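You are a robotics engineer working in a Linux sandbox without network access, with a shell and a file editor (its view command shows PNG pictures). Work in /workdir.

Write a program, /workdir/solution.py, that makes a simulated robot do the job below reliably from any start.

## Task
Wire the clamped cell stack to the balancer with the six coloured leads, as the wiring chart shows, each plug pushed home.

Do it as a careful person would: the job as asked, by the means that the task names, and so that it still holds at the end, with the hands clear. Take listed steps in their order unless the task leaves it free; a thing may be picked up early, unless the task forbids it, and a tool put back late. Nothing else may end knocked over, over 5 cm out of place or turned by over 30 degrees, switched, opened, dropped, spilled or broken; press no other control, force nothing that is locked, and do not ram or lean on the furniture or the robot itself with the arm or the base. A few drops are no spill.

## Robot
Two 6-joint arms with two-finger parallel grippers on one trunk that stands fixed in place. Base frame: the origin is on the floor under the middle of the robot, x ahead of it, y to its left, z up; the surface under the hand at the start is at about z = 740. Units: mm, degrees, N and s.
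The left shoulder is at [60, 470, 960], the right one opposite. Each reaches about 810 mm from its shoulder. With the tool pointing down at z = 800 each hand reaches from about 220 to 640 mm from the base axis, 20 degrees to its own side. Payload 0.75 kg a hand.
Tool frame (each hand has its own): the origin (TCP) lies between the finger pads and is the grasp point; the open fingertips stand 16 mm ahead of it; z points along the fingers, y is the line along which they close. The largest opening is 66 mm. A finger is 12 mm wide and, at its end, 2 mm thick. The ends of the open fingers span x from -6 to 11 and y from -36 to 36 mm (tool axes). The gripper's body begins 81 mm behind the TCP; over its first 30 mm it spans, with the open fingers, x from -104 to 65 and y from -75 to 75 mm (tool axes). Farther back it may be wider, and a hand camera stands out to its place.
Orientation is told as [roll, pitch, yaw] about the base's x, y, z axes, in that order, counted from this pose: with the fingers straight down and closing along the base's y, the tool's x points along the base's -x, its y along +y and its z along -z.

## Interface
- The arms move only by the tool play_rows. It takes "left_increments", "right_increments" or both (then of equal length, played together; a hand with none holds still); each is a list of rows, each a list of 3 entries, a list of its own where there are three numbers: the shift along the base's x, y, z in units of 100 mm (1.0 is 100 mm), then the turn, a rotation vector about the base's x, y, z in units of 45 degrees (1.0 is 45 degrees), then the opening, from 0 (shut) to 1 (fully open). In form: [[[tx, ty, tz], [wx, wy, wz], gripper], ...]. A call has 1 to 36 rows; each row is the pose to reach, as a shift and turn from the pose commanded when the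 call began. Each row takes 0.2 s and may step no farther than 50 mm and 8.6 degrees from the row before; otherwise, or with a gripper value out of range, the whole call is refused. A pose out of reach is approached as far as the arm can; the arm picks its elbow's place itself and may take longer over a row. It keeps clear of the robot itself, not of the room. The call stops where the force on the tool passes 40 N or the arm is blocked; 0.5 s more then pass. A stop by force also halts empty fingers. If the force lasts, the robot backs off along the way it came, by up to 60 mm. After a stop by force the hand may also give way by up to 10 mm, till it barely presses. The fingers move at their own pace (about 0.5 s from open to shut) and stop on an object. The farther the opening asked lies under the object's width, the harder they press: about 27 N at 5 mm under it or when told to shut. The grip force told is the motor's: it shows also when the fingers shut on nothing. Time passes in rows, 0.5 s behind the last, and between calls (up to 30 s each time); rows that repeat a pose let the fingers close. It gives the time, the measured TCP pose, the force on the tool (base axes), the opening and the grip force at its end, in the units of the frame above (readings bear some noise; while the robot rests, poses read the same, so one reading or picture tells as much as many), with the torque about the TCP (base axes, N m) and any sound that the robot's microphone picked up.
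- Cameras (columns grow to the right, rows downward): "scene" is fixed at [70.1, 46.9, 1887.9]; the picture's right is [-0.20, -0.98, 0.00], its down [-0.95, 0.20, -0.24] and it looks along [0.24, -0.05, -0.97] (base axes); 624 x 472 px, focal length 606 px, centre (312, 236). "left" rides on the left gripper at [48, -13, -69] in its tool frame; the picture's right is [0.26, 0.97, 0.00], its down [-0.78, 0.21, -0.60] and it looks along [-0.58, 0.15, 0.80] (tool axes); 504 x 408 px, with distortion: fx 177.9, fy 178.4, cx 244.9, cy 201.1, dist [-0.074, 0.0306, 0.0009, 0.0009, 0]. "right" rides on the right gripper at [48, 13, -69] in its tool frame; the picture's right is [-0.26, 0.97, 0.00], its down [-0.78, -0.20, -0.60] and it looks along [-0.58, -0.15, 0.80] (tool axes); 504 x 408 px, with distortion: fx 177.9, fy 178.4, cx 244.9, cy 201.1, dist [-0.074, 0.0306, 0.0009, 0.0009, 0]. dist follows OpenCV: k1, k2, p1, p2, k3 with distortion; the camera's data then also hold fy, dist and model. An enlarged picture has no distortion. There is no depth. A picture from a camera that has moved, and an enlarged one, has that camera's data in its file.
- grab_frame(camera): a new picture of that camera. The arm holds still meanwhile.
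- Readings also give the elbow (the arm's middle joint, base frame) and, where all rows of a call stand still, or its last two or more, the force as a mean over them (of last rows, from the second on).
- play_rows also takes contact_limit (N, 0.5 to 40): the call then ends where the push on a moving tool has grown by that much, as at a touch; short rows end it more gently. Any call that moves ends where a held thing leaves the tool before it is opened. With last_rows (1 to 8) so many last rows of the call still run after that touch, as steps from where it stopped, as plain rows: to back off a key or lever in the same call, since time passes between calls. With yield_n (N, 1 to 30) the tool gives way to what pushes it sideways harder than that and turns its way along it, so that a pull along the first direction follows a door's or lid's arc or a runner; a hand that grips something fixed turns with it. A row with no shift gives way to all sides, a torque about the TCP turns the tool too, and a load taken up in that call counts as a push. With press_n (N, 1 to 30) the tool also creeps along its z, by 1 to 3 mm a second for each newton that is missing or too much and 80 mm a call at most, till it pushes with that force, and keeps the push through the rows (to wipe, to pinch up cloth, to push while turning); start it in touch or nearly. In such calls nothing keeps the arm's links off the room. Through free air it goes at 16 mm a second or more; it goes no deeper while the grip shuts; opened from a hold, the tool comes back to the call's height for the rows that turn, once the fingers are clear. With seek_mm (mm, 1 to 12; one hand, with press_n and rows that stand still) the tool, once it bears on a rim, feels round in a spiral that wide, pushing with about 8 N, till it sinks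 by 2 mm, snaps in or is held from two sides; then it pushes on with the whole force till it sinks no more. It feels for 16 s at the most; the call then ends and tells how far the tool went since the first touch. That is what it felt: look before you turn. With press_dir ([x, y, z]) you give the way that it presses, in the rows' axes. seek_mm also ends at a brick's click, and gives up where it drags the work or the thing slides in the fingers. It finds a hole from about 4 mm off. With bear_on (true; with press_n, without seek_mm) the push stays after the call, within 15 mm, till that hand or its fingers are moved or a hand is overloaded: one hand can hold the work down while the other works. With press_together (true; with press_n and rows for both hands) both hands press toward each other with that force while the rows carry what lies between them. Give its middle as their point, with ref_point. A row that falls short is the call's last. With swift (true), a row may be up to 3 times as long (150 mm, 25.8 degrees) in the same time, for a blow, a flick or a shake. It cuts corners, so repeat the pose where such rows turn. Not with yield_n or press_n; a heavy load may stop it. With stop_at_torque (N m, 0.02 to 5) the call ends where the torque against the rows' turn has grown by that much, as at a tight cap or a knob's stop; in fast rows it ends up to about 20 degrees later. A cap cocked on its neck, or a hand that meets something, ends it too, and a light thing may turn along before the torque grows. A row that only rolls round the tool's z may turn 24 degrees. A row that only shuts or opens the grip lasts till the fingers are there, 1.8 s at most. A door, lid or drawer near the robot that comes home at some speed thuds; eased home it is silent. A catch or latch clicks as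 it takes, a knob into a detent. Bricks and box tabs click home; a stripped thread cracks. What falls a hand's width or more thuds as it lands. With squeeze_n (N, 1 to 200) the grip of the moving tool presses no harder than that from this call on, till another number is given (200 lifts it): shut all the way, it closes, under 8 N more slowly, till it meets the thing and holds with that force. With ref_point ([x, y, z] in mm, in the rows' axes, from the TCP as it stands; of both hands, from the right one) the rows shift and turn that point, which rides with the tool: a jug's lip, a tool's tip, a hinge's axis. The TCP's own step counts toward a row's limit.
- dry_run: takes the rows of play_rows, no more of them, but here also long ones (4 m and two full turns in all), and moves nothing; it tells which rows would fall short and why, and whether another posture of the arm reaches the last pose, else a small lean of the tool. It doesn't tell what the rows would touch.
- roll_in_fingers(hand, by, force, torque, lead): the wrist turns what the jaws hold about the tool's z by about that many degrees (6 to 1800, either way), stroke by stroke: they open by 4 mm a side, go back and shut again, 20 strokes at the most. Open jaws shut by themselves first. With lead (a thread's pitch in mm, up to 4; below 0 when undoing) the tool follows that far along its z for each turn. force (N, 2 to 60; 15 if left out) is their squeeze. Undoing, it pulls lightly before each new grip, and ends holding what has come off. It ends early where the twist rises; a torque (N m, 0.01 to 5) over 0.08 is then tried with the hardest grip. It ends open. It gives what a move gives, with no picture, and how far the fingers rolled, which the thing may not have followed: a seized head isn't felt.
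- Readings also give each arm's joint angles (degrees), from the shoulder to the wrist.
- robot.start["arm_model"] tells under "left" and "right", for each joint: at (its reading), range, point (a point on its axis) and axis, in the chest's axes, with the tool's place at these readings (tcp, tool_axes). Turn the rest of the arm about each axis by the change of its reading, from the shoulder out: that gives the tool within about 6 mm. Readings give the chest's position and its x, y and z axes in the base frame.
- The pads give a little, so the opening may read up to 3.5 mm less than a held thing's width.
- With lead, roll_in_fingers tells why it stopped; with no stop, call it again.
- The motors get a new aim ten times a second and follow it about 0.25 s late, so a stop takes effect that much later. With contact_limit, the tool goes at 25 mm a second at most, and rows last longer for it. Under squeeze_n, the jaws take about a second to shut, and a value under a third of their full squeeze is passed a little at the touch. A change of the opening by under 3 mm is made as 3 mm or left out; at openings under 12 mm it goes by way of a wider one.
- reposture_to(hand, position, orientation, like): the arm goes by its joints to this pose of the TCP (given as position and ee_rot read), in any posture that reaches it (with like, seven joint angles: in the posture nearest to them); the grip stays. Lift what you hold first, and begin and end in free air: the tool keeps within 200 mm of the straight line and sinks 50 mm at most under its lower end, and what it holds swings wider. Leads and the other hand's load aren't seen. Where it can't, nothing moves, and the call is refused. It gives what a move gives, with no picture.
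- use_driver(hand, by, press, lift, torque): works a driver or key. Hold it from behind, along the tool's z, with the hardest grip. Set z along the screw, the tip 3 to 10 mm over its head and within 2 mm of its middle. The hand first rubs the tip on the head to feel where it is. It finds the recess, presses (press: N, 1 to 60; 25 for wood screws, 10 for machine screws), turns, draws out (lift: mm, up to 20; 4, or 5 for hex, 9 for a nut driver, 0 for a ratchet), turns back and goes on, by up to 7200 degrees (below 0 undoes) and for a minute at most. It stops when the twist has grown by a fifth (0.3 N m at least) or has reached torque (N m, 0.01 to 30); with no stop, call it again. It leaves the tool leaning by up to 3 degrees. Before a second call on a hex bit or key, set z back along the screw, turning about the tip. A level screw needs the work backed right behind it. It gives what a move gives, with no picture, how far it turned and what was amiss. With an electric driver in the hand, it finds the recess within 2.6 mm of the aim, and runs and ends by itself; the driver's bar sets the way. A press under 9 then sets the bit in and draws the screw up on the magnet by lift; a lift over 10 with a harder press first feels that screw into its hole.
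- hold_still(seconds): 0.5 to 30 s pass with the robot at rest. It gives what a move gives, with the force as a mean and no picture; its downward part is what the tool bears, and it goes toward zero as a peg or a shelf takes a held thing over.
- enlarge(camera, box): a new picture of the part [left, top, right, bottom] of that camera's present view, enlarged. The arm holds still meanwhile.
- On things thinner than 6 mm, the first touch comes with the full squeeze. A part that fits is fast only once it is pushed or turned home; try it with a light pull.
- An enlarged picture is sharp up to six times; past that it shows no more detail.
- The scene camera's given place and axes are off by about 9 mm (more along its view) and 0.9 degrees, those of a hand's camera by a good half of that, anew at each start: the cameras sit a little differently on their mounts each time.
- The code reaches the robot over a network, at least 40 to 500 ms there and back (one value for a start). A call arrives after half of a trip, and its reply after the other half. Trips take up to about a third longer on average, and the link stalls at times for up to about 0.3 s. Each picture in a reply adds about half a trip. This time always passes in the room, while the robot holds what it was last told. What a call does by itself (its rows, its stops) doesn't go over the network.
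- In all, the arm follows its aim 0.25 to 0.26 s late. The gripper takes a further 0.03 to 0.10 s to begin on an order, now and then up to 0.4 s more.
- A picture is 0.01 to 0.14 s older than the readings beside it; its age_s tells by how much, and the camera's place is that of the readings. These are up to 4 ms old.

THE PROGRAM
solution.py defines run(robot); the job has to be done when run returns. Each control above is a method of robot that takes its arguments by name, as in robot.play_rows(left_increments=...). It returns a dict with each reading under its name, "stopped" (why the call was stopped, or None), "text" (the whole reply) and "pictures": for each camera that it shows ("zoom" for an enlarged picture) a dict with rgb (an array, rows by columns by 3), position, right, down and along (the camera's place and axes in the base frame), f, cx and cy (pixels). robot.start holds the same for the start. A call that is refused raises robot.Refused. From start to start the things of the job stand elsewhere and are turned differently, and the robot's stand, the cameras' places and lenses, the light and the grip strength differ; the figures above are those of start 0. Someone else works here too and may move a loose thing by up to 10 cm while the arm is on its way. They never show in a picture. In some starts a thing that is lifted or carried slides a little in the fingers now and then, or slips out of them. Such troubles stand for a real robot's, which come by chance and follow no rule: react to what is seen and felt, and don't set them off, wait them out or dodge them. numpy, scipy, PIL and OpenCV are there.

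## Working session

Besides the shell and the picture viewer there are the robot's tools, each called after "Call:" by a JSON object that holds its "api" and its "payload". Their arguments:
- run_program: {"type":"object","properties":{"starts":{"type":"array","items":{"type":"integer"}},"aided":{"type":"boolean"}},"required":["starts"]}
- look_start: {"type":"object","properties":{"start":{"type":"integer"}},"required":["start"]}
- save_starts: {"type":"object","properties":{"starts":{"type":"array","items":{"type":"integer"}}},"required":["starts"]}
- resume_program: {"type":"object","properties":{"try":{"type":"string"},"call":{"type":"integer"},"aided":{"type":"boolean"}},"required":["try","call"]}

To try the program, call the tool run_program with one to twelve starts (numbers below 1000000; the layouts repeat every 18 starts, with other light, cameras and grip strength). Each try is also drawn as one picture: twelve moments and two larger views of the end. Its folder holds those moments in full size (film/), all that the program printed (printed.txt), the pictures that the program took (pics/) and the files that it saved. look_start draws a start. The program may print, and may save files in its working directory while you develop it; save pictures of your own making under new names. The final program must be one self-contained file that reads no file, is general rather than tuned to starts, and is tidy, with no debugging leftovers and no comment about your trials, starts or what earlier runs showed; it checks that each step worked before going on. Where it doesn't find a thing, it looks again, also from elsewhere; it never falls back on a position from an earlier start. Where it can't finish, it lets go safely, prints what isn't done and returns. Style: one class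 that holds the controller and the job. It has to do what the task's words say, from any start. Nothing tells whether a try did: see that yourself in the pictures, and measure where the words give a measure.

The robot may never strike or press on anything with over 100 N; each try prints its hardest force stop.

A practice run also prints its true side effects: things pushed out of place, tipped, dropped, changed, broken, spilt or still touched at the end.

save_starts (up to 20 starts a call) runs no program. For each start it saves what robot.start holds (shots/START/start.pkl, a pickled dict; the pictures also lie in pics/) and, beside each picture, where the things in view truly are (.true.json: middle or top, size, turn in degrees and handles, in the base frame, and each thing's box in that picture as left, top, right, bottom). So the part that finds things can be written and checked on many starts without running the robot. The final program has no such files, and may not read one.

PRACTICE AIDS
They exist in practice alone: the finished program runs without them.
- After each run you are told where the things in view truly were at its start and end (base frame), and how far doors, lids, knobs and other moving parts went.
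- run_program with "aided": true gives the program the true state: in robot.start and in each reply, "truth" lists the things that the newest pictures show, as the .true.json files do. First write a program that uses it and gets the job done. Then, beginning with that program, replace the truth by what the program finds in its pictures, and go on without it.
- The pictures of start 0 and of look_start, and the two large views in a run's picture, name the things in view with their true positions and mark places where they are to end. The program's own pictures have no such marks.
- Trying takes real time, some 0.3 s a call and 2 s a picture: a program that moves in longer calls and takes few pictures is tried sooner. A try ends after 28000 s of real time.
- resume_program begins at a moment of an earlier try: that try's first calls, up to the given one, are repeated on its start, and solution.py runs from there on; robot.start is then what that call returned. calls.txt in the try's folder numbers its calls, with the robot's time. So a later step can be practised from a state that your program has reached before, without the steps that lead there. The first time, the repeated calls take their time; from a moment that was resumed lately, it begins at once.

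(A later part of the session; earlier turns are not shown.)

```bash
cd /workdir; cat src/c_plug.py src/d_base.py
```

```text
def tint_maps(view, grey):
    """Adds to a view its brightness and, for each tint, how surely a pixel has it."""
    logs = np.log(cv2.GaussianBlur(view.image, (0, 0), 0.7) / np.float32(grey) + 0.04)
    view.light = logs[..., 1]
    chroma = logs[..., ::2] - logs[..., 1:2]
    distances = []
    for tint, least, most in TINTS.values():
        tint = np.float32(tint)
        share = np.clip(chroma @ tint / (tint @ tint), least, most)
        distances.append(((chroma - share[..., None] * tint) ** 2).sum(2))
    likely = np.exp((np.min(distances, 0) - distances) / (2 * 0.06 ** 2))
    view.tint = dict(zip(TINTS, np.float32(likely / likely.sum(0))))
    bright = np.clip((view.light + 0.3) / 0.2, 0, 1)
    view.tint['white'], view.tint['black'] = view.tint['neutral'] * bright, view.tint['neutral'] * (1 - bright)
    view.tint['dark'] = (view.tint['neutral'] + view.tint['mat']) * np.clip((-0.55 - view.light) / 0.25, 0, 1)


def plug_parts():
    """Corner points of the plug's convex parts: pin, body and strain relief."""
    circle = np.array([heading(a) for a in range(0, 360, 15)])
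    pin, relief = (np.vstack([r * circle + z * Z for r, z in rings])
                   for rings in (((1.9, PLUG_FACE), (1.9, 29.6), (0.7, PLUG_TIP)), ((4.5, -PLUG_FACE), (2.6, PLUG_TAIL))))
    ball = np.array([unit(v) for v in itertools.product((-2, -1, 0, 1, 2), repeat=3) if any(v)])
    return pin, 2 * ball + np.where(ball < 0, -1, 1) * [PLUG_HALF - 2, PLUG_HALF - 2, PLUG_FACE - 2], relief


def plug_outline(view, pose):
    """Points of the plug's outline in its own frame, their outward normals in the picture, and which are the pin's."""
    hulls = []
    for part in plug_parts():
        pixels = np.float32(project(view, apply(pose, part)))
        order = cv2.convexHull(pixels, returnPoints=False)[:, 0]
        hulls.append((part[order], pixels[order]))
    scale = view.focal / np.linalg.norm(pose[:3, 3] - view.camera[:3, 3])
    points, normals, on_pin = [], [], []
    for k, (corners, pixels) in enumerate(hulls):
        corners, pixels = np.vstack([corners, corners[:1]]), np.vstack([pixels, pixels[:1]])
        length = np.r_[0, np.cumsum(np.linalg.norm(np.diff(pixels, axis=0), axis=1))]
        for mark in np.arange(0, length[-1], scale * (0.7 if k == 0 else 1.3)):
            i = np.searchsorted(length, mark, 'right') - 1
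            share = (mark - length[i]) / (length[i + 1] - length[i])
            point, pixel = (a[i] + share * (a[i + 1] - a[i]) for a in (corners, pixels))
            covered = any(cv2.pointPolygonTest(other, (float(pixel[0]), float(pixel[1])), True) > -0.7 * scale
                          for j, (_, other) in enumerate(hulls) if j != k)
            if not covered and point[2] > PLUG_TAIL + 0.5:
                edge = unit(pixels[i + 1] - pixels[i])
                points.append(point)
                normals.append((edge[1], -edge[0]))
                on_pin.append(k == 0)
    return np.array(points), np.array(normals), np.array(on_pin), scale


def edge_evidence(view, colour, inner, outer, on_pin):
    """How well pairs of pixels, just inside and outside the outline, fit a plug of that colour."""
    own = view.tint['neutral' if colour in ('black', 'white') else colour]
    inside, outside = (np.where(on_pin, sample(view.tint['brass'], p), sample(own, p)) for p in (inner, outer))
    rise = np.clip((sample(view.light, outer) - sample(view.light, inner)) / 0.4, -1, 1)
    evidence = inside * (1 - outside * (1 - 0.45 * np.abs(rise)))
    if colour == 'black':
        evidence = np.where(on_pin, evidence, np.maximum(0.4 * evidence, rise * sample(view.tint['dark'], inner)))
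    return evidence * visible(view, outer)


def fit_plug(view, colour, guess, spread, reach=1.0, trials=600):
    """Fits the plug's outline to a view.

    spread is the expected error of the guess (three turns, three shifts, in the plug's frame); the search goes
    reach times as far. Gives the pose, and the shares of the body's and the pin's outline that were seen.
    """
    spread = np.array(spread, float)
    points, normals, on_pin, scale = plug_outline(view, guess)
    random, best = np.random.default_rng(0), np.zeros(6)
    for width, gap in ((1.2 * reach, 1.8), (0.5 * reach, 1.3), (0.25, 0.9)):
        moves = np.vstack([best, best + random.normal(size=(trials, 6)) * spread * width])
        moved = points @ Rotation.from_rotvec(moves[:, :3], degrees=True).as_matrix().transpose(0, 2, 1)
        pixels = project(view, apply(guess, moved + moves[:, None, 3:]))
        step = normals * np.where(on_pin, min(gap, 1.3), gap)[:, None] * scale
        score = edge_evidence(view, colour, pixels - step, pixels + step, on_pin).mean(1)
        best = moves[np.argmax(score - 0.002 * ((moves / spread / reach) ** 2).sum(1))]
    for span in (2.0, 1.2, 0.8, 0.8):
        pose = guess @ nudge(best)
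        points, normals, on_pin, scale = plug_outline(view, pose)
        offsets = np.linspace(-span, span, 33)[:, None]
        pixels = project(view, apply(pose, points))
        lines, step = pixels + offsets[..., None] * scale * normals, normals * max(0.5 * scale, 1.1)
        evidence = edge_evidence(view, colour, lines - step, lines + step, on_pin)
        peak = evidence.max(0)
        crest = np.maximum(evidence - 0.6 * peak, 1e-9) * np.exp(-0.5 * (offsets / span) ** 2)
        edges = pixels + ((crest * offsets).sum(0) / crest.sum(0) * scale)[:, None] * normals
        weights = peak * (peak > 0.2) / max(0.5, 0.8 / scale)

        def residual(v):
            errors = ((project(view, apply(guess @ nudge(v), points)) - edges) * normals).sum(1) / scale * weights
            return np.r_[errors / np.sqrt(1 + errors ** 2), v / spread]
        best = least_squares(residual, best, x_scale=spread, max_nfev=6).x
    shown = visible(view, pixels)
    seen = [(peak[part & shown] > 0.3).sum() / max((part & shown).sum(), 0.3 * part.sum(), 1) for part in (~on_pin, on_pin)]
    return guess @ nudge(best), seen[0], seen[1]


def plug_templates(angle):
    """Top-view filters (1 mm a pixel) for a plug's own colour and for its brass pin."""
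    x, y = np.mgrid[-35:36, -35:36]
    along, across = x * heading(angle)[0] + y * heading(angle)[1], np.abs(y * heading(angle)[0] - x * heading(angle)[1])

    def zone(first, last, near, far):
        inside = (along > first) & (along < last) & (across >= near) & (across < far)
        return np.float32(inside / inside.sum())
    body = (0.8 * zone(-14, 14, 0, 5) + 0.2 * zone(-27, -17, 0, 2.5) - 0.4 * zone(-14, 14, 10, 13)
            - 0.5 * zone(21, 31, 0, 7) - 0.3 * zone(-30, -22, 7.5, 11))
    return body, zone(19, 30, 0, 2) - zone(19, 30, 4, 7)


def spot_plugs(view, colour, places, usable):
    """Likely poses of plugs of a colour that lie flat on a grid of places, 1 mm apart."""
    pixels = project(view, places)
    own, brass = (sample(view.tint[name], pixels) * np.float32(usable) for name in (colour, 'brass'))
    seeds = (cv2.blur(own, (9, 9)) > 0.75) & ndimage.maximum_filter(cv2.blur(brass, (3, 3)) > 0.5, 61)
    angles, poses = np.arange(0, 360, 10), []
    templates = [plug_templates(angle) for angle in angles] if seeds.any() else []
    for extent in ndimage.find_objects(ndimage.label(ndimage.maximum_filter(seeds, 15))[0]):
        window = tuple(slice(max(part.start - 30, 0), part.stop + 30) for part in extent)
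        scores = np.array([cv2.filter2D(own[window], -1, body, borderType=cv2.BORDER_CONSTANT)
                           + 0.6 * np.minimum(cv2.filter2D(brass[window], -1, pin, borderType=cv2.BORDER_CONSTANT), 0.6)
                           for body, pin in templates])
        score = scores.max(0) * seeds[window]
        while score.max() > 0.7:
            i, j = np.unravel_index(score.argmax(), score.shape)
            poses.append((score.max(), frame(heading(angles[scores[:, i, j].argmax()]), Z, places[window][i, j])))
            score[segment_distance(places[window], *apply(poses[-1][1], [-22 * Z, 16 * Z])) < 10] = 0
    return sorted(poses, key=lambda item: -item[0])[:5]


def silhouette(view, solids, margin):
    """Mask of the pixels that these convex solids cover, widened by a margin in pixels."""
    covered = np.zeros(view.image.shape[:2], np.uint8)
    for corners in solids:
        pixels = np.clip(project(view, corners), -2e4, 2e4)
        cv2.fillConvexPoly(covered, cv2.convexHull(np.round(pixels).astype(np.int32)), 1)
    return cv2.distanceTransform(1 - covered, cv2.DIST_L2, 3) <= margin


class Wirer:
    """Drives the two arms and does the wiring job."""

    def __init__(self, robot):
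        self.robot = robot
        self.reading = robot.start
        self.lens = {hand: robot.start['pictures'][hand] for hand in SIDE}
        self.opening = {hand: FULL_OPENING for hand in SIDE}
        self.offsets = {hand: np.zeros(6) for hand in SIDE}
        self.mount = {hand: camera_mount(hand) for hand in SIDE}
        self.grey = {}
        self.panel = {}
        self.table = TABLE_HEIGHT
        self.lying = {colour: [] for colour in WIRING}
        self.plugged = {}
        self.held = {hand: None for hand in SIDE}

    # ---- state ----

    def read_joints(self, hand, pose=None):
        """Joint angles as the motors tell them, for the tool pose that they report."""
        told = np.delete(np.array(self.reading[hand + '_joint angles'], float), 2)
        if pose is None:
            turn = Rotation.from_euler('xyz', self.reading[hand + '_ee_rot'], degrees=True).as_matrix()
            pose = rigid(turn @ np.diag([-1.0, 1, -1]), self.reading[hand + '_position'])
        q = backward(hand, pose)
        return q if q is not None and np.abs(q - told).max() < 3 else told

    def joints(self, hand):
        return self.read_joints(hand) + self.offsets[hand]

    def tool(self, hand):
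        return forward(hand, self.joints(hand))

    def force(self, hand):
        return np.array(self.reading[hand + '_force'], float)

    def socket(self, name):
        panel, point = SOCKETS[name]
        return apply(self.panel[panel], point)

    def clearance(self, hand, q, opening, loose=(), load=None):
        """Least gap between the arm and the room; the fingertips may come down to the table."""
        centres, radii = arm_spheres(hand, q, opening)
        if load:
            centres = np.vstack([centres, apply(forward(hand, q) @ load.pose, [PLUG_TAIL * Z, PLUG_TIP * Z])])
            radii = np.r_[radii, 8, 8]
        gaps = [centres[:, 2] - self.table + 12 * (radii < 8), box_distance(centres, (-300, -700, 0), (165, 700, 845))]
        for key, pose in self.panel.items():
            panel = PANELS[key]
            gaps.append(box_distance(apply(inverse(pose), centres), (*panel.low, -200), (*panel.high, 0))
                        + 4 * (radii < 8))
        if 'stack' in self.panel:
            local = apply(inverse(self.panel['stack']), centres)
            gaps += [box_distance(local, (215, -340, -200), (600, 250, 230)), 300 - local[:, 0],
                     box_distance(local, (-60, 530, -200), (600, 900, 0))]
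        for name in self.plugged:
            foot = self.socket(name)
            gaps.append(np.minimum(segment_distance(centres, foot, foot + 26 * Z) - 8,
                                   segment_distance(centres, foot, foot + 46 * Z) - 3))
        for plug in loose:
            gaps.append(segment_distance(centres, *apply(plug, [-12 * Z, 12 * Z])) - PLUG_HALF + 6 * (radii < 5))
        return (np.min(gaps, axis=0) - radii).min()

    # ---- motion ----

    def play(self, hand, rows, **options):
        """Plays rows of (shift in mm, turn in degrees); tells whether they ran to their end."""
        grip = float(np.clip(self.opening[hand] / FULL_OPENING, 0, 1))
        rows = [[[float(v) / 100 for v in step], [float(v) / 45 for v in turn], grip] for step, turn in rows]
        self.reading = self.robot.play_rows(**{hand + '_increments': rows}, **options)
        return not self.reading['stopped']

    def follow(self, hand, path, speed):
        """Moves through a dense list of joint angles that begins where the arm is."""
        poses = [forward(hand, q - self.offsets[hand]) for q in path]
        costs = [max(np.linalg.norm(b[:3, 3] - a[:3, 3]) / speed, np.linalg.norm(turn_between(a, b)) / 7,
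                     np.abs(r - q).max() / 9, 1e-6) for a, b, q, r in zip(poses, poses[1:], path, path[1:])]
        progress = np.r_[0, np.cumsum(costs)]
        count = int(np.ceil(progress[-1]))
        marks = np.linspace(0, progress[-1], count + 1)
        poses = [forward(hand, q - self.offsets[hand])
                 for q in np.array([np.interp(marks, progress, column) for column in np.transpose(path)]).T]
        for first in range(0, count, 24):
            start = poses[first]
            if not self.play(hand, [(pose[:3, 3] - start[:3, 3], turn_between(start, pose))
                                    for pose in poses[first + 1:first + 25]]):
                return False
        return True

    def stretch(self, hand, a, b):
        """Joint angles from a to b: the wrist turns evenly while the fingers keep to a straight line."""
        start, end = forward(hand, a)[:3, 3], forward(hand, b)[:3, 3]
        count = int(max(np.linalg.norm(end - start) / 15, np.abs(b - a).max() / 6)) + 1
        path = []
        for share in np.linspace(0, 1, count + 1)[1:]:
            q = a + share * (b - a)
            pose = forward(hand, q)
            miss = start + share * (end - start) - pose[:3, 3]
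            slopes = np.array([forward(hand, q + step)[:3, 3] - pose[:3, 3] for step in np.eye(6)[:3]]).T
            q[:3] += np.linalg.solve(slopes.T @ slopes + 0.3 * np.eye(3), slopes.T @ miss)
            path.append(q)
        return path

    def path_through(self, hand, keys):
        path = [self.joints(hand)]
        for q in keys:
            path += self.stretch(hand, path[-1], q)
        return path

    def raised(self, hand, q, height):
        """Joint angles with the fingers at least that high, the wrist as it is."""
        goal = forward(hand, q)[:3, 3]
        goal[2] = max(goal[2], height)
        fit = least_squares(lambda v: np.r_[forward(hand, np.r_[v, q[3:]])[:3, 3] - goal, 0.05 * (v - q[:3])],
                            np.clip(q[:3], JOINT_RANGE[:3, 0] + 6, JOINT_RANGE[:3, 1] - 6),
                            bounds=(JOINT_RANGE[:3, 0] + 5, JOINT_RANGE[:3, 1] - 5))
        return np.r_[fit.x, q[3:]]

    def path_clearance(self, hand, path):
        """Least gap along a path, where it is tighter than at its ends."""
        opening = max(self.reading[hand + '_opening'], self.opening[hand])
        other = arm_spheres(OTHER[hand], self.joints(OTHER[hand]), self.reading[OTHER[hand] + '_opening'])
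        gaps = np.array([min(self.clearance(hand, q, opening, load=self.held[hand]),
                             spheres_distance(arm_spheres(hand, q, opening), other)) for q in path])
        steps = np.arange(len(path))
        allowed = np.minimum(np.minimum(gaps[0] - 2 + 3 * steps, gaps[-1] - 2 + 3 * steps[::-1]), 25)
        return min((gaps - allowed).min(), min(joint_margin(q) for q in path[1:]) + 6)

    def travel(self, hand, goal, speed=40):
        """Goes to these joint angles, over the top of whatever is in the way."""
        here, best = self.joints(hand), None
        for height in (0, 80, 140, 200, 260, 320):
            path = self.path_through(hand, [self.raised(hand, q, self.table + height) for q in (here, goal) if height]
                                     + [goal])
            gap = self.path_clearance(hand, path)
            if best is None or gap > best[0]:
                best = gap, path
            if gap >= 0:
                break
        return self.follow(hand, best[1], speed)

    def step(self, hand, by, turn=(0, 0, 0), speed=10, **options):
        """A short straight move of the commanded pose."""
        count = int(max(np.linalg.norm(by) / speed, np.linalg.norm(turn) / 4)) + 1
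        return self.play(hand, [(np.multiply(by, k / count), np.multiply(turn, k / count))
                                for k in range(1, count + 1)], **options)

    def settle(self, hand, goal, tolerance=2.0, tries=2):
        """Takes out what the soft joints left of the way to a pose."""
        for _ in range(tries):
            pose = self.tool(hand)
            miss, turn = goal[:3, 3] - pose[:3, 3], turn_between(pose, goal)
            if np.linalg.norm(miss) < tolerance and np.linalg.norm(turn) < tolerance / 2:
                return
            self.step(hand, miss, turn)

    def approach(self, hand, point, goal, axis, stages, tolerance):
        """Brings a point of the hand along an axis to each of these distances from the goal.

        The arm only advances and the wrist corrects sideways, so that the big joints never reverse in their play.
        """
        for count, distance in enumerate(list(stages) + [stages[-1]] * 6):
            pose = self.tool(hand)
            error = goal - apply(pose, point)
            ahead = error @ axis - distance
            miss = error - (error @ axis) * axis
            if count >= len(stages) and np.linalg.norm(miss) < tolerance and ahead < 1:
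                return True
            wrist = apply(pose, -WRIST_LENGTH * Z)
            lever = apply(pose, point) - wrist
            slide = miss - axis * (miss @ lever) / (axis @ lever)
            turn = np.cross(lever, slide) / (lever @ lever)
            advance = axis * max(ahead - slide @ axis, 0) if ahead > 0.7 else 0
            if not self.step(hand, advance + np.cross(turn, pose[:3, 3] - wrist), np.degrees(turn), speed=8):
                return False
        return True

    def wait(self, seconds):
        self.reading = self.robot.hold_still(seconds=seconds)

    def set_opening(self, hand, opening):
        self.opening[hand] = opening
        self.play(hand, [(np.zeros(3), np.zeros(3))] * 2)

    def park(self, hand):
        pose = frame(-Z, -X, (290, 440 * SIDE[hand], self.table + 290))
        if np.linalg.norm(self.tool(hand)[:3, 3] - pose[:3, 3]) > 40:
            self.travel(hand, backward(hand, pose))

    # ---- looking ----

    def look(self, hand, target, zoom):
        """An enlarged picture around a point, with the camera's calibrated pose."""
        lens = self.lens[hand]
        size = np.array(lens['rgb'].shape[1::-1])
        p = apply(inverse(self.tool(hand) @ self.mount[hand]), target)
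        ray = p[:2] / max(p[2], 1)
        bend = 1 + np.polyval([lens['dist'][1], lens['dist'][0], 0], ray @ ray) if 'dist' in lens else 1
        half = size / 2 / zoom
        middle = np.clip(ray * bend * lens['f'] + [lens['cx'], lens['cy']], half, size - half)
        box = [float(v) for v in np.r_[middle - half, middle + half]]
        picture = self.robot.enlarge(camera=hand, box=box)['pictures']['zoom']
        told = frame(picture['along'], picture['right'], picture['position'])
        q = self.read_joints(hand, told @ inverse(camera_mount(hand)))
        view = SimpleNamespace(hand=hand, q=q, image=np.float32(picture['rgb']), focal=picture['f'],
                               centre=np.array([picture['cx'], picture['cy']]) - 0.5)
        view.free = finger_mask(view, self.mount[hand], self.reading[hand + '_opening'])
        self.place_camera(view)
        if hand in self.grey:
            tint_maps(view, self.grey[hand])
        return view

    def place_camera(self, view):
        view.tool = forward(view.hand, view.q + self.offsets[view.hand])
        view.camera = view.tool @ self.mount[view.hand]
        view.to_camera = inverse(view.camera)

    def viewpoint(self, hand, target, direction, distance, roll, sight=(-0.16, 0, 1)):
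        """Tool pose whose camera sees the target from that direction, along the tool's line of sight."""
        camera = frame(-np.asarray(direction), heading(180 + roll), target + distance * unit(direction))
        return camera @ inverse(frame(sight, X, self.mount[hand][:3, 3]))

    def look_from_above(self, hand, target, distance, zoom, lean=np.zeros(3)):
        """Brings the camera over a point, as nearly from above as the arm allows, and looks; None if it cannot."""
        inward = unit((shoulder(hand) - target) * [1, 1, 0])
        here, options = self.joints(hand), []
        for tilt, roll in itertools.product((0, 0.2, 0.4, 0.7, 1.0), (0, -30, 30, -60, 60, -90, 90)):
            q = backward(hand, self.viewpoint(hand, target, Z + lean + tilt * inward, distance, roll))
            if joint_margin(q) > 8 and self.clearance(hand, q, 0) > 25:
                options.append((100 * tilt + abs(roll) / 3 + np.abs(q - here).max() / 10, q))
        if not options:
            return None
        self.opening[hand] = 0
        self.travel(hand, min(options, key=lambda option: option[0])[1])
        return self.look(hand, target, zoom)

    # ---- calibration ----

    def find_panels(self):
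        """First sight of the stack and the balancer; gives the views that showed them."""
        views = []
        for key, middle in (('balancer', (440, -190)), ('stack', (440, 10))):
            for dx, dy, lean in ((0, 0, 0), (0, -70, 0), (0, 70, 0), (0, 0, -0.3), (60, -100, -0.3), (-60, 100, 0.2)):
                guess = shift((middle[0] + dx, middle[1] + dy, self.table + PANELS[key].height))
                view = self.look_from_above('right', guess[:3, 3], 350, 1.8, lean * X)
                found = view and find_panel(view, key, guess, 130)
                if found and len(found[1]) >= 5:
                    self.panel[key] = shift((*found[0][:2, 3], guess[2, 3]))
                    views.append(view)
                    break
            else:
                raise RuntimeError('the %s was not found' % key)
        return views

    def calibration_poses(self, hand, target, count, random):
        """Varied arm postures that show the target, in a short order."""
        poses = []
        while len(poses) < count:
            pose = self.viewpoint(hand, target, Z + np.r_[random.uniform(-0.9, 0.9, 2), 0], random.uniform(170, 320),
                                  random.uniform(-90, 90) - 30 * SIDE[hand], (-0.2, random.uniform(-0.5, 0.5), 1))
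            q = backward(hand, pose)
            if joint_margin(q) > 10 and self.clearance(hand, q, 0) > 55:
                poses.append(q)
        order = [self.joints(hand)]
        while poses:
            order.append(poses.pop(int(np.argmin([np.abs(q - order[-1]).max() for q in poses]))))
        return order[1:]

    def adjust(self, sightings):
        """Fits joint offsets, camera mounts and panel poses to all the discs seen."""
        spread = np.r_[np.tile([1, 0.5, 0.5, 2.5, 2, 4, 0.35, 0.35, 0.35, 4, 4, 8], 2), np.tile([100, 100, 5, 5], 2)]
        anchors = [np.r_[self.panel[key][:2, 3], TABLE_HEIGHT + PANELS[key].height] for key in PANELS]

        def install(v):
            for hand, part in zip(SIDE, v[:24].reshape(2, 12)):
                self.offsets[hand], self.mount[hand] = part[:6], camera_mount(hand) @ nudge(part[6:])
            for key, anchor, part in zip(PANELS, anchors, v[24:].reshape(2, 4)):
                self.panel[key] = shift(anchor + part[:3]) @ spin(2, part[3])

        def residual(v):
            install(v)
            errors = [v / spread]
            for view, key, points, pixels, weights in sightings:
                self.place_camera(view)
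                errors.append(weights @ (project(view, apply(self.panel[key], points)) - pixels).ravel())
            return np.concatenate(errors)

        install(least_squares(residual, np.zeros(32), x_scale=spread, loss='soft_l1', f_scale=3, max_nfev=12).x)
        self.table = np.mean([self.panel[key][2, 3] - PANELS[key].height for key in PANELS])

    def sight_panels(self, view, span):
        """What a view tells of the panels, weighted by the unsteadiness of the arm's readings."""
        self.place_camera(view)
        sightings = []
        for key, pose in self.panel.items():
            found = visible(view, project(view, pose[:3, 3])) and find_panel(view, key, pose, span)
            if not found or (span > 20 and len(found[1]) < 5):
                continue
            seen = apply(view.to_camera @ found[0], found[1])
            jitter = np.array([(project(view, apply(view.camera @ nudge(step), seen))
                                - project(view, apply(view.camera, seen))).ravel()
                               for step in np.diag([0.07] * 3 + [0.3] * 3)]).T
            weights = np.linalg.inv(np.linalg.cholesky(jitter @ jitter.T + 0.01 * np.eye(len(jitter))))
            sightings.append((view, key, found[1], found[2], weights))
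        return sightings

    def calibrate(self):
        """Learns where the hands and their cameras truly are, from views of the socket panels."""
        self.park('left')
        views, random = self.find_panels(), np.random.default_rng(0)
        sightings = [s for view in views for s in self.sight_panels(view, 30)]
        for hand, targets in (('right', ('balancer', 'stack')), ('left', ('stack', 'stack'))):
            self.opening[hand], good = 0, 0
            for target in targets * 3:
                for q in self.calibration_poses(hand, self.panel[target][:3, 3], 7, random):
                    self.travel(hand, q)
                    views.append(self.look(hand, self.panel[target][:3, 3], 2.2))
                    new = self.sight_panels(views[-1], 60 if good < 4 else 20)
                    sightings += new
                    good += bool(new)
                    if new and good in (1, 2, 4, 7):
                        self.adjust(sightings)
                if good >= 11:
                    break
            if good < 7:
                raise RuntimeError('the %s camera could not be calibrated' % hand)
            self.park(hand)
        self.adjust(sightings)
        sightings = [s for view in views for s in self.sight_panels(view, 10)]
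        self.adjust(sightings)
        top = apply(self.panel['stack'], [[(x, y, 0) for x in range(-40, 40, 4)] for y in range(-60, 60, 4)])
        for hand in SIDE:
            self.grey[hand] = np.median([np.median(sample(view.image, project(view, top)), (0, 1))
                                         for view, key, *_ in sightings if (view.hand, key) == (hand, 'stack')], 0)
```

```bash
cd /workdir; cat src/e_find.py src/f_take.py
```

```text
    # ---- finding the plugs ----

    def loose_count(self, colour):
        return 2 - sum(name in self.plugged for name in WIRING[colour])

    def note_plugs(self, view, middle, size):
        """Updates the lying plugs from what a view shows of the table, in a square around middle."""
        boxes = [apply(self.panel[key], list(itertools.product(*zip((*panel.low, -panel.height), (*panel.high, 0)))))
                 for key, panel in PANELS.items()]
        view.free &= ~silhouette(view, boxes, 1)
        x, y = np.mgrid[-size:size + 1, -size:size + 1]
        places = np.stack([x + middle[0], y + middle[1], 0 * x + self.table + PLUG_HALF], -1)
        usable = visible(view, project(view, places))
        for colour in WIRING:
            found = []
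            for _, guess in spot_plugs(view, colour, places, usable) if self.loose_count(colour) else ():
                pose, body, pin = fit_plug(view, colour, guess, (4, 3, 5, 1.2, 1.5, 1.5))
                if body > 0.7 and pin > 0.55 and all(apart(pose, plug.pose) > 9 for plug in found):
                    pose = frame(pose[:3, 2] * [1, 1, 0], Z, pose[:3, 3])
                    found.append(SimpleNamespace(colour=colour, pose=pose, litter=self.litter(view, pose), tries=0))
            for old in self.lying[colour]:
                same = [plug for plug in found if apart(old.pose, plug.pose) < 12]
                around = apply(old.pose, [(0, y, z) for y in (-12, 12) for z in (-20, 0, 35)])
                if same:
                    same[0].tries = old.tries
                elif not (visible(view, project(view, around)).all() and np.abs(around - middle)[:, :2].max() < size):
                    found.append(old)
            self.lying[colour] = found[:self.loose_count(colour)]

    def litter(self, view, pose):
        """Places on the table around a plug, 2 mm apart, where something else lies."""
        places = apply(pose, [(2 - PLUG_HALF, y, z) for y in range(-22, 23, 2) for z in range(-40, 50, 2)])
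        pixels = project(view, places)
        scale = view.focal / np.linalg.norm(pose[:3, 3] - view.camera[:3, 3])
        own = silhouette(view, [apply(pose, part) for part in plug_parts()], 2 + scale)
        bare = np.where(own | ~view.free, np.float32(1), view.tint['mat'])
        return places[sample(bare, pixels[None])[0] < 0.4]

    def search(self, colours, places):
        """Looks at the table from above, place by place, till all loose plugs of these colours are known."""
        for place, lean in places:
            if all(len(self.lying[colour]) >= self.loose_count(colour) for colour in colours):
                return True
            target = np.array([place[0], place[1], self.table])
            hand = 'left' if target[1] > self.panel['stack'][1, 3] else 'right'
            self.park(OTHER[hand])
            view = self.look_from_above(hand, target, 320, 1.9, lean)
            if view:
                self.note_plugs(view, target, 260)
        return all(len(self.lying[colour]) >= self.loose_count(colour) for colour in colours)

    def survey_places(self, side):
        """Places to look at on one side of the table, each with the camera's lean: first plainly, then askew."""
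        offsets = {1: ((-70, 300), (-100, 110), (70, 330), (90, 130)),
                   -1: ((-70, -470), (-110, -260), (-130, -60), (70, -470), (110, -130))}[side]
        return [(self.panel['stack'][:2, 3] + offset, np.array(lean))
                for lean in ((0, 0, 0), (-0.4, 0.3 * side, 0)) for offset in offsets]

    # ---- taking a plug ----

    def reach_cost(self, hand, poses, opening, loose=()):
        """How awkward these tool poses are for the arm; infinite where it cannot or must not take them."""
        cost = 0
        for pose in poses:
            q = backward(hand, pose)
            margin = joint_margin(q)
            gap = self.clearance(hand, q, opening, loose) if margin > 3 else 0
            if gap < 1.5:
                return np.inf
            cost = max(cost, 40 / margin + 12 / gap)
        return cost

    def grasp_cost(self, hand, plug, grip, opening):
        """Cost of a grasp on the table, by the arm's posture and by what lies in the fingers' way."""
        pose = plug.pose @ grip
        others = [other.pose for plugs in self.lying.values() for other in plugs if other is not plug]
        cost = self.reach_cost(hand, (pose, pose @ shift(-HOVER * Z)), opening, others)
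        for height, weight in ((3, 2.0), (11, 0.4)):
            x, y, z = apply(inverse(pose), plug.litter.reshape(-1, 3) + height * Z).T
            back = np.maximum(17.5 - z, 0)
            cost += weight * np.sum((z < 19) & (np.abs(y) < opening / 2 + 4) & (x > -4 - 0.4 * back) & (x < 9.5 + 0.2 * back))
        return cost + 25 * plug.tries

    def ways(self, colour):
        """All ways to take a plug from the table, the cheapest first; a grip that cannot insert costs more."""
        ways = []
        for hand in SIDE:
            grips = [(abs(station) / 2 + 44 - lean, grip_pose(lean, station, 4))
                     for lean, station in itertools.product((44, 40), (0, 3, -4))]
            grips = [(cost + self.insertion(hand, socket_of(colour, hand), inverse(grip))[0], grip) for cost, grip in grips]
            grips += [(45 + abs(station) / 2, grip_pose(lean, station - 3 * facing, 4.5, facing))
                      for lean, station, facing in itertools.product((0, -25, 25, 40), (0, -8, 8), (1, -1))]
            ways += [SimpleNamespace(hand=hand, cost=cost + 24 / (opening - 16), grip=grip, opening=opening)
                     for (cost, grip), opening in itertools.product(grips, (28, 22, 19))]
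        return sorted(ways, key=lambda way: way.cost)

    def plan(self, plugs, ways, limit=np.inf):
        """The cheapest of these ways for one of these plugs, or None."""
        best = None
        for way, plug in itertools.product(ways, plugs):
            if way.cost >= limit:
                break
            cost = way.cost + self.grasp_cost(way.hand, plug, way.grip, way.opening)
            if cost < limit:
                best, limit = SimpleNamespace(**{**vars(way), 'cost': cost, 'plug': plug}), cost
        return best

    def aim(self, plan, ways):
        """Hovers over the planned plug and plans anew from close by; None if that plan no longer holds."""
        hand, colour = plan.hand, plan.plug.colour
        self.park(OTHER[hand])
        for _ in range(3):
            hover, known = plan.plug.pose @ plan.grip @ shift(-HOVER * Z), plan.plug
            self.opening[hand] = plan.opening
            self.travel(hand, backward(hand, hover))
            self.settle(hand, hover, 4, 1)
            self.note_plugs(self.look(hand, apply(known.pose, 4 * Z), 2), known.pose[:3, 3], 130)
            self.lying[colour] = [plug for plug in self.lying[colour] if plug is not known]
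            near = [plug for plug in self.lying[colour] if apart(plug.pose, known.pose) < 12]
            plan = self.plan(near[:1], [way for way in ways if way.hand == hand])
            if plan is None:
                return None
            wanted = plan.plug.pose @ plan.grip @ shift(-HOVER * Z)
            if apart(hover, wanted) < 22 and np.linalg.norm(turn_between(hover, wanted)) < 15:
                return plan
        return None

    def close_on(self, hand, pose):
        """Goes from hovering to a grasp pose and shuts the fingers; tells whether they met a plug's body."""
        self.settle(hand, pose @ shift(-(HOVER - 12) * Z), 2, 1)
        if self.approach(hand, 14 * Z, apply(pose, 14 * Z), pose[:3, 2], (24, 12, 5, 0), 1.0):
            opening = self.opening[hand]
            self.set_opening(hand, 0)
            if abs(self.reading[hand + '_opening'] - BODY_WIDTH) < 1.6:
                return True
            self.set_opening(hand, opening)
        self.step(hand, -HOVER * pose[:3, 2], speed=15)
        return False

    def pick(self, plan):
        """Takes the plug from the table and lifts it; tells whether the hand has it."""
        hand, plug = plan.hand, plan.plug
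        self.opening[hand] = plan.opening
        plug.tries += 1
        if not self.close_on(hand, plug.pose @ plan.grip):
            return False
        pose = inverse(self.tool(hand)) @ plug.pose
        self.held[hand] = SimpleNamespace(colour=plug.colour, pose=inverse(plan.grip))
        self.held[hand].pose[[0, 2], 3] = pose[[0, 2], 3]
        self.lying[plug.colour] = [other for other in self.lying[plug.colour] if other is not plug]
        self.step(hand, 70 * Z, speed=12)
        return self.check_hold(hand)

    def holds(self, hand):
        """Whether the fingers still have a plug between them."""
        if self.reading[hand + '_opening'] < BODY_WIDTH / 2:
            self.held[hand] = None
        return self.held[hand] is not None

    def check_hold(self, hand, view=None):
        """Sees how the plug sits in the fingers now; tells whether it is still there."""
        load = self.held[hand]
        if self.holds(hand):
            view = view or self.look(hand, apply(self.tool(hand) @ load.pose, 8 * Z), 3)
            for reach in (1, 2.5, 5):
                pose, body, pin = fit_plug(view, load.colour, view.tool @ load.pose, (1.2, 3, 2, 1.5, 0.5, 2), reach)
                if body > 0.55 and pin > 0.55:
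                    load.pose = inverse(view.tool) @ pose
                    return True
        return False

    def let_go(self, hand, opening):
        """Opens the fingers and draws them back."""
        self.held[hand] = None
        self.set_opening(hand, opening)
        self.step(hand, -HOVER * self.tool(hand)[:3, 2], speed=12)

    # ---- taking the plug that hangs from the other hand ----

    def hanging_end(self, plug):
        """Where the far plug of a lead hangs when the near one is held level in that pose."""
        return apply(plug, -HANG_OFFSET * Z) - HANG_DROP * Z

    def hoist_posture(self, hand, end):
        """Cost and joint angles of the best way to hold a lead up so that its far plug hangs at that point."""
        load, here, best = self.held[hand], self.joints(hand), (np.inf, None)
        outward = bearing(end - shoulder(hand))
        for yaw, pitch, roll in itertools.product(range(-45, 46, 15), (-0.6, -0.3, 0, 0.3, 0.6), range(-135, 136, 15)):
            pose = frame(heading(outward + yaw) + pitch * Z, -Z, (0, 0, 0)) @ spin(2, roll)
            plug = pose @ load.pose
            if abs(plug[2, 2]) < 0.2:
                q = backward(hand, shift(end - self.hanging_end(plug)) @ pose)
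                if joint_margin(q) > 4:
                    cost = 60 / joint_margin(q) + 6 * abs(plug[2, 2]) + np.abs(q - here).max() / 40
                    best = min(best, (cost, q), key=lambda option: option[0])
        return best

    def catch_pose(self, hand, end):
        """Cost and pose, with x toward the hand, of a hanging plug as that hand had best take it."""
        options = [frame(-Z, heading(bearing(shoulder(hand) - end) + yaw), end) for yaw in (0, -15, 15, -30, 30)]
        return min(((self.reach_cost(hand, [plug @ AIR_GRIP @ shift(-d * Z) for d in (-10, HOVER + 30)], 45) + k / 3, plug)
                    for k, plug in enumerate(options)), key=lambda option: option[0])

    def meeting_point(self, holder):
        """Where a lead's end can hang for the other hand to take, or None."""
        x, y, _ = self.panel['stack'][:3, 3]
        ends = [np.array([x + dx, side, self.table + height])
                for dx, side, height in itertools.product((-90, -110), range(-150, 151, 50), (170, 200))]
        costs = [self.catch_pose(OTHER[holder], end)[0] + (x - end[0]) / 10 for end in ends]
        costs = [cost + self.hoist_posture(holder, end)[0] if cost < np.inf else cost for cost, end in zip(costs, ends)]
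        return ends[int(np.argmin(costs))] if min(costs) < np.inf else None

    def hoist(self, hand, over):
        """Lifts the held lead clear of the table, over that point; tells whether the hand still has it."""
        for height in (200, 170, 130):
            q = self.hoist_posture(hand, np.r_[over[:2], self.table + height])[1]
            if q is not None:
                self.follow(hand, self.path_through(hand, [self.raised(hand, self.joints(hand), self.table + 220), q]), 25)
                break
        return self.holds(hand)

    def catch(self, hand):
        """Takes the plug that hangs from the other hand; tells whether this hand has it."""
        holder = OTHER[hand]
        colour, end = self.held[holder].colour, self.meeting_point(holder)
        if end is None:
            return False
        self.follow(holder, self.path_through(holder, [self.hoist_posture(holder, end)[1]]), 20)
        self.wait(4)
        plug = self.catch_pose(hand, self.hanging_end(self.tool(holder) @ self.held[holder].pose))[1]
        facing, spread, distance = plug[:3, 0], (2, 2, 15, 10, 10, 6), HOVER + 30
        for _ in range(6):
            if not self.holds(holder):
                return False
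            grasp = frame(plug[:3, 2], facing, plug[:3, 3]) @ AIR_GRIP
            q = backward(hand, grasp @ shift(-distance * Z))
            if joint_margin(q) < 2:
                return False
            self.opening[hand] = 45
            self.travel(hand, q)
            pose, body, pin = fit_plug(self.look(hand, plug[:3, 3], 2.4), colour, plug, spread, trials=4000)
            if body < 0.55 or pin < 0.55:
                spread, distance = (3, 3, 15, 14, 14, 9), HOVER + 45
                continue
            steady, plug = distance == HOVER and apart(pose, plug) < 8, pose
            spread, distance = (1.5, 1.5, 12, 4, 2, 2), HOVER
            if steady and self.close_on(hand, frame(plug[:3, 2], facing, plug[:3, 3]) @ AIR_GRIP):
                self.held[hand] = SimpleNamespace(colour=colour, pose=inverse(AIR_GRIP))
                return True
        return False
```

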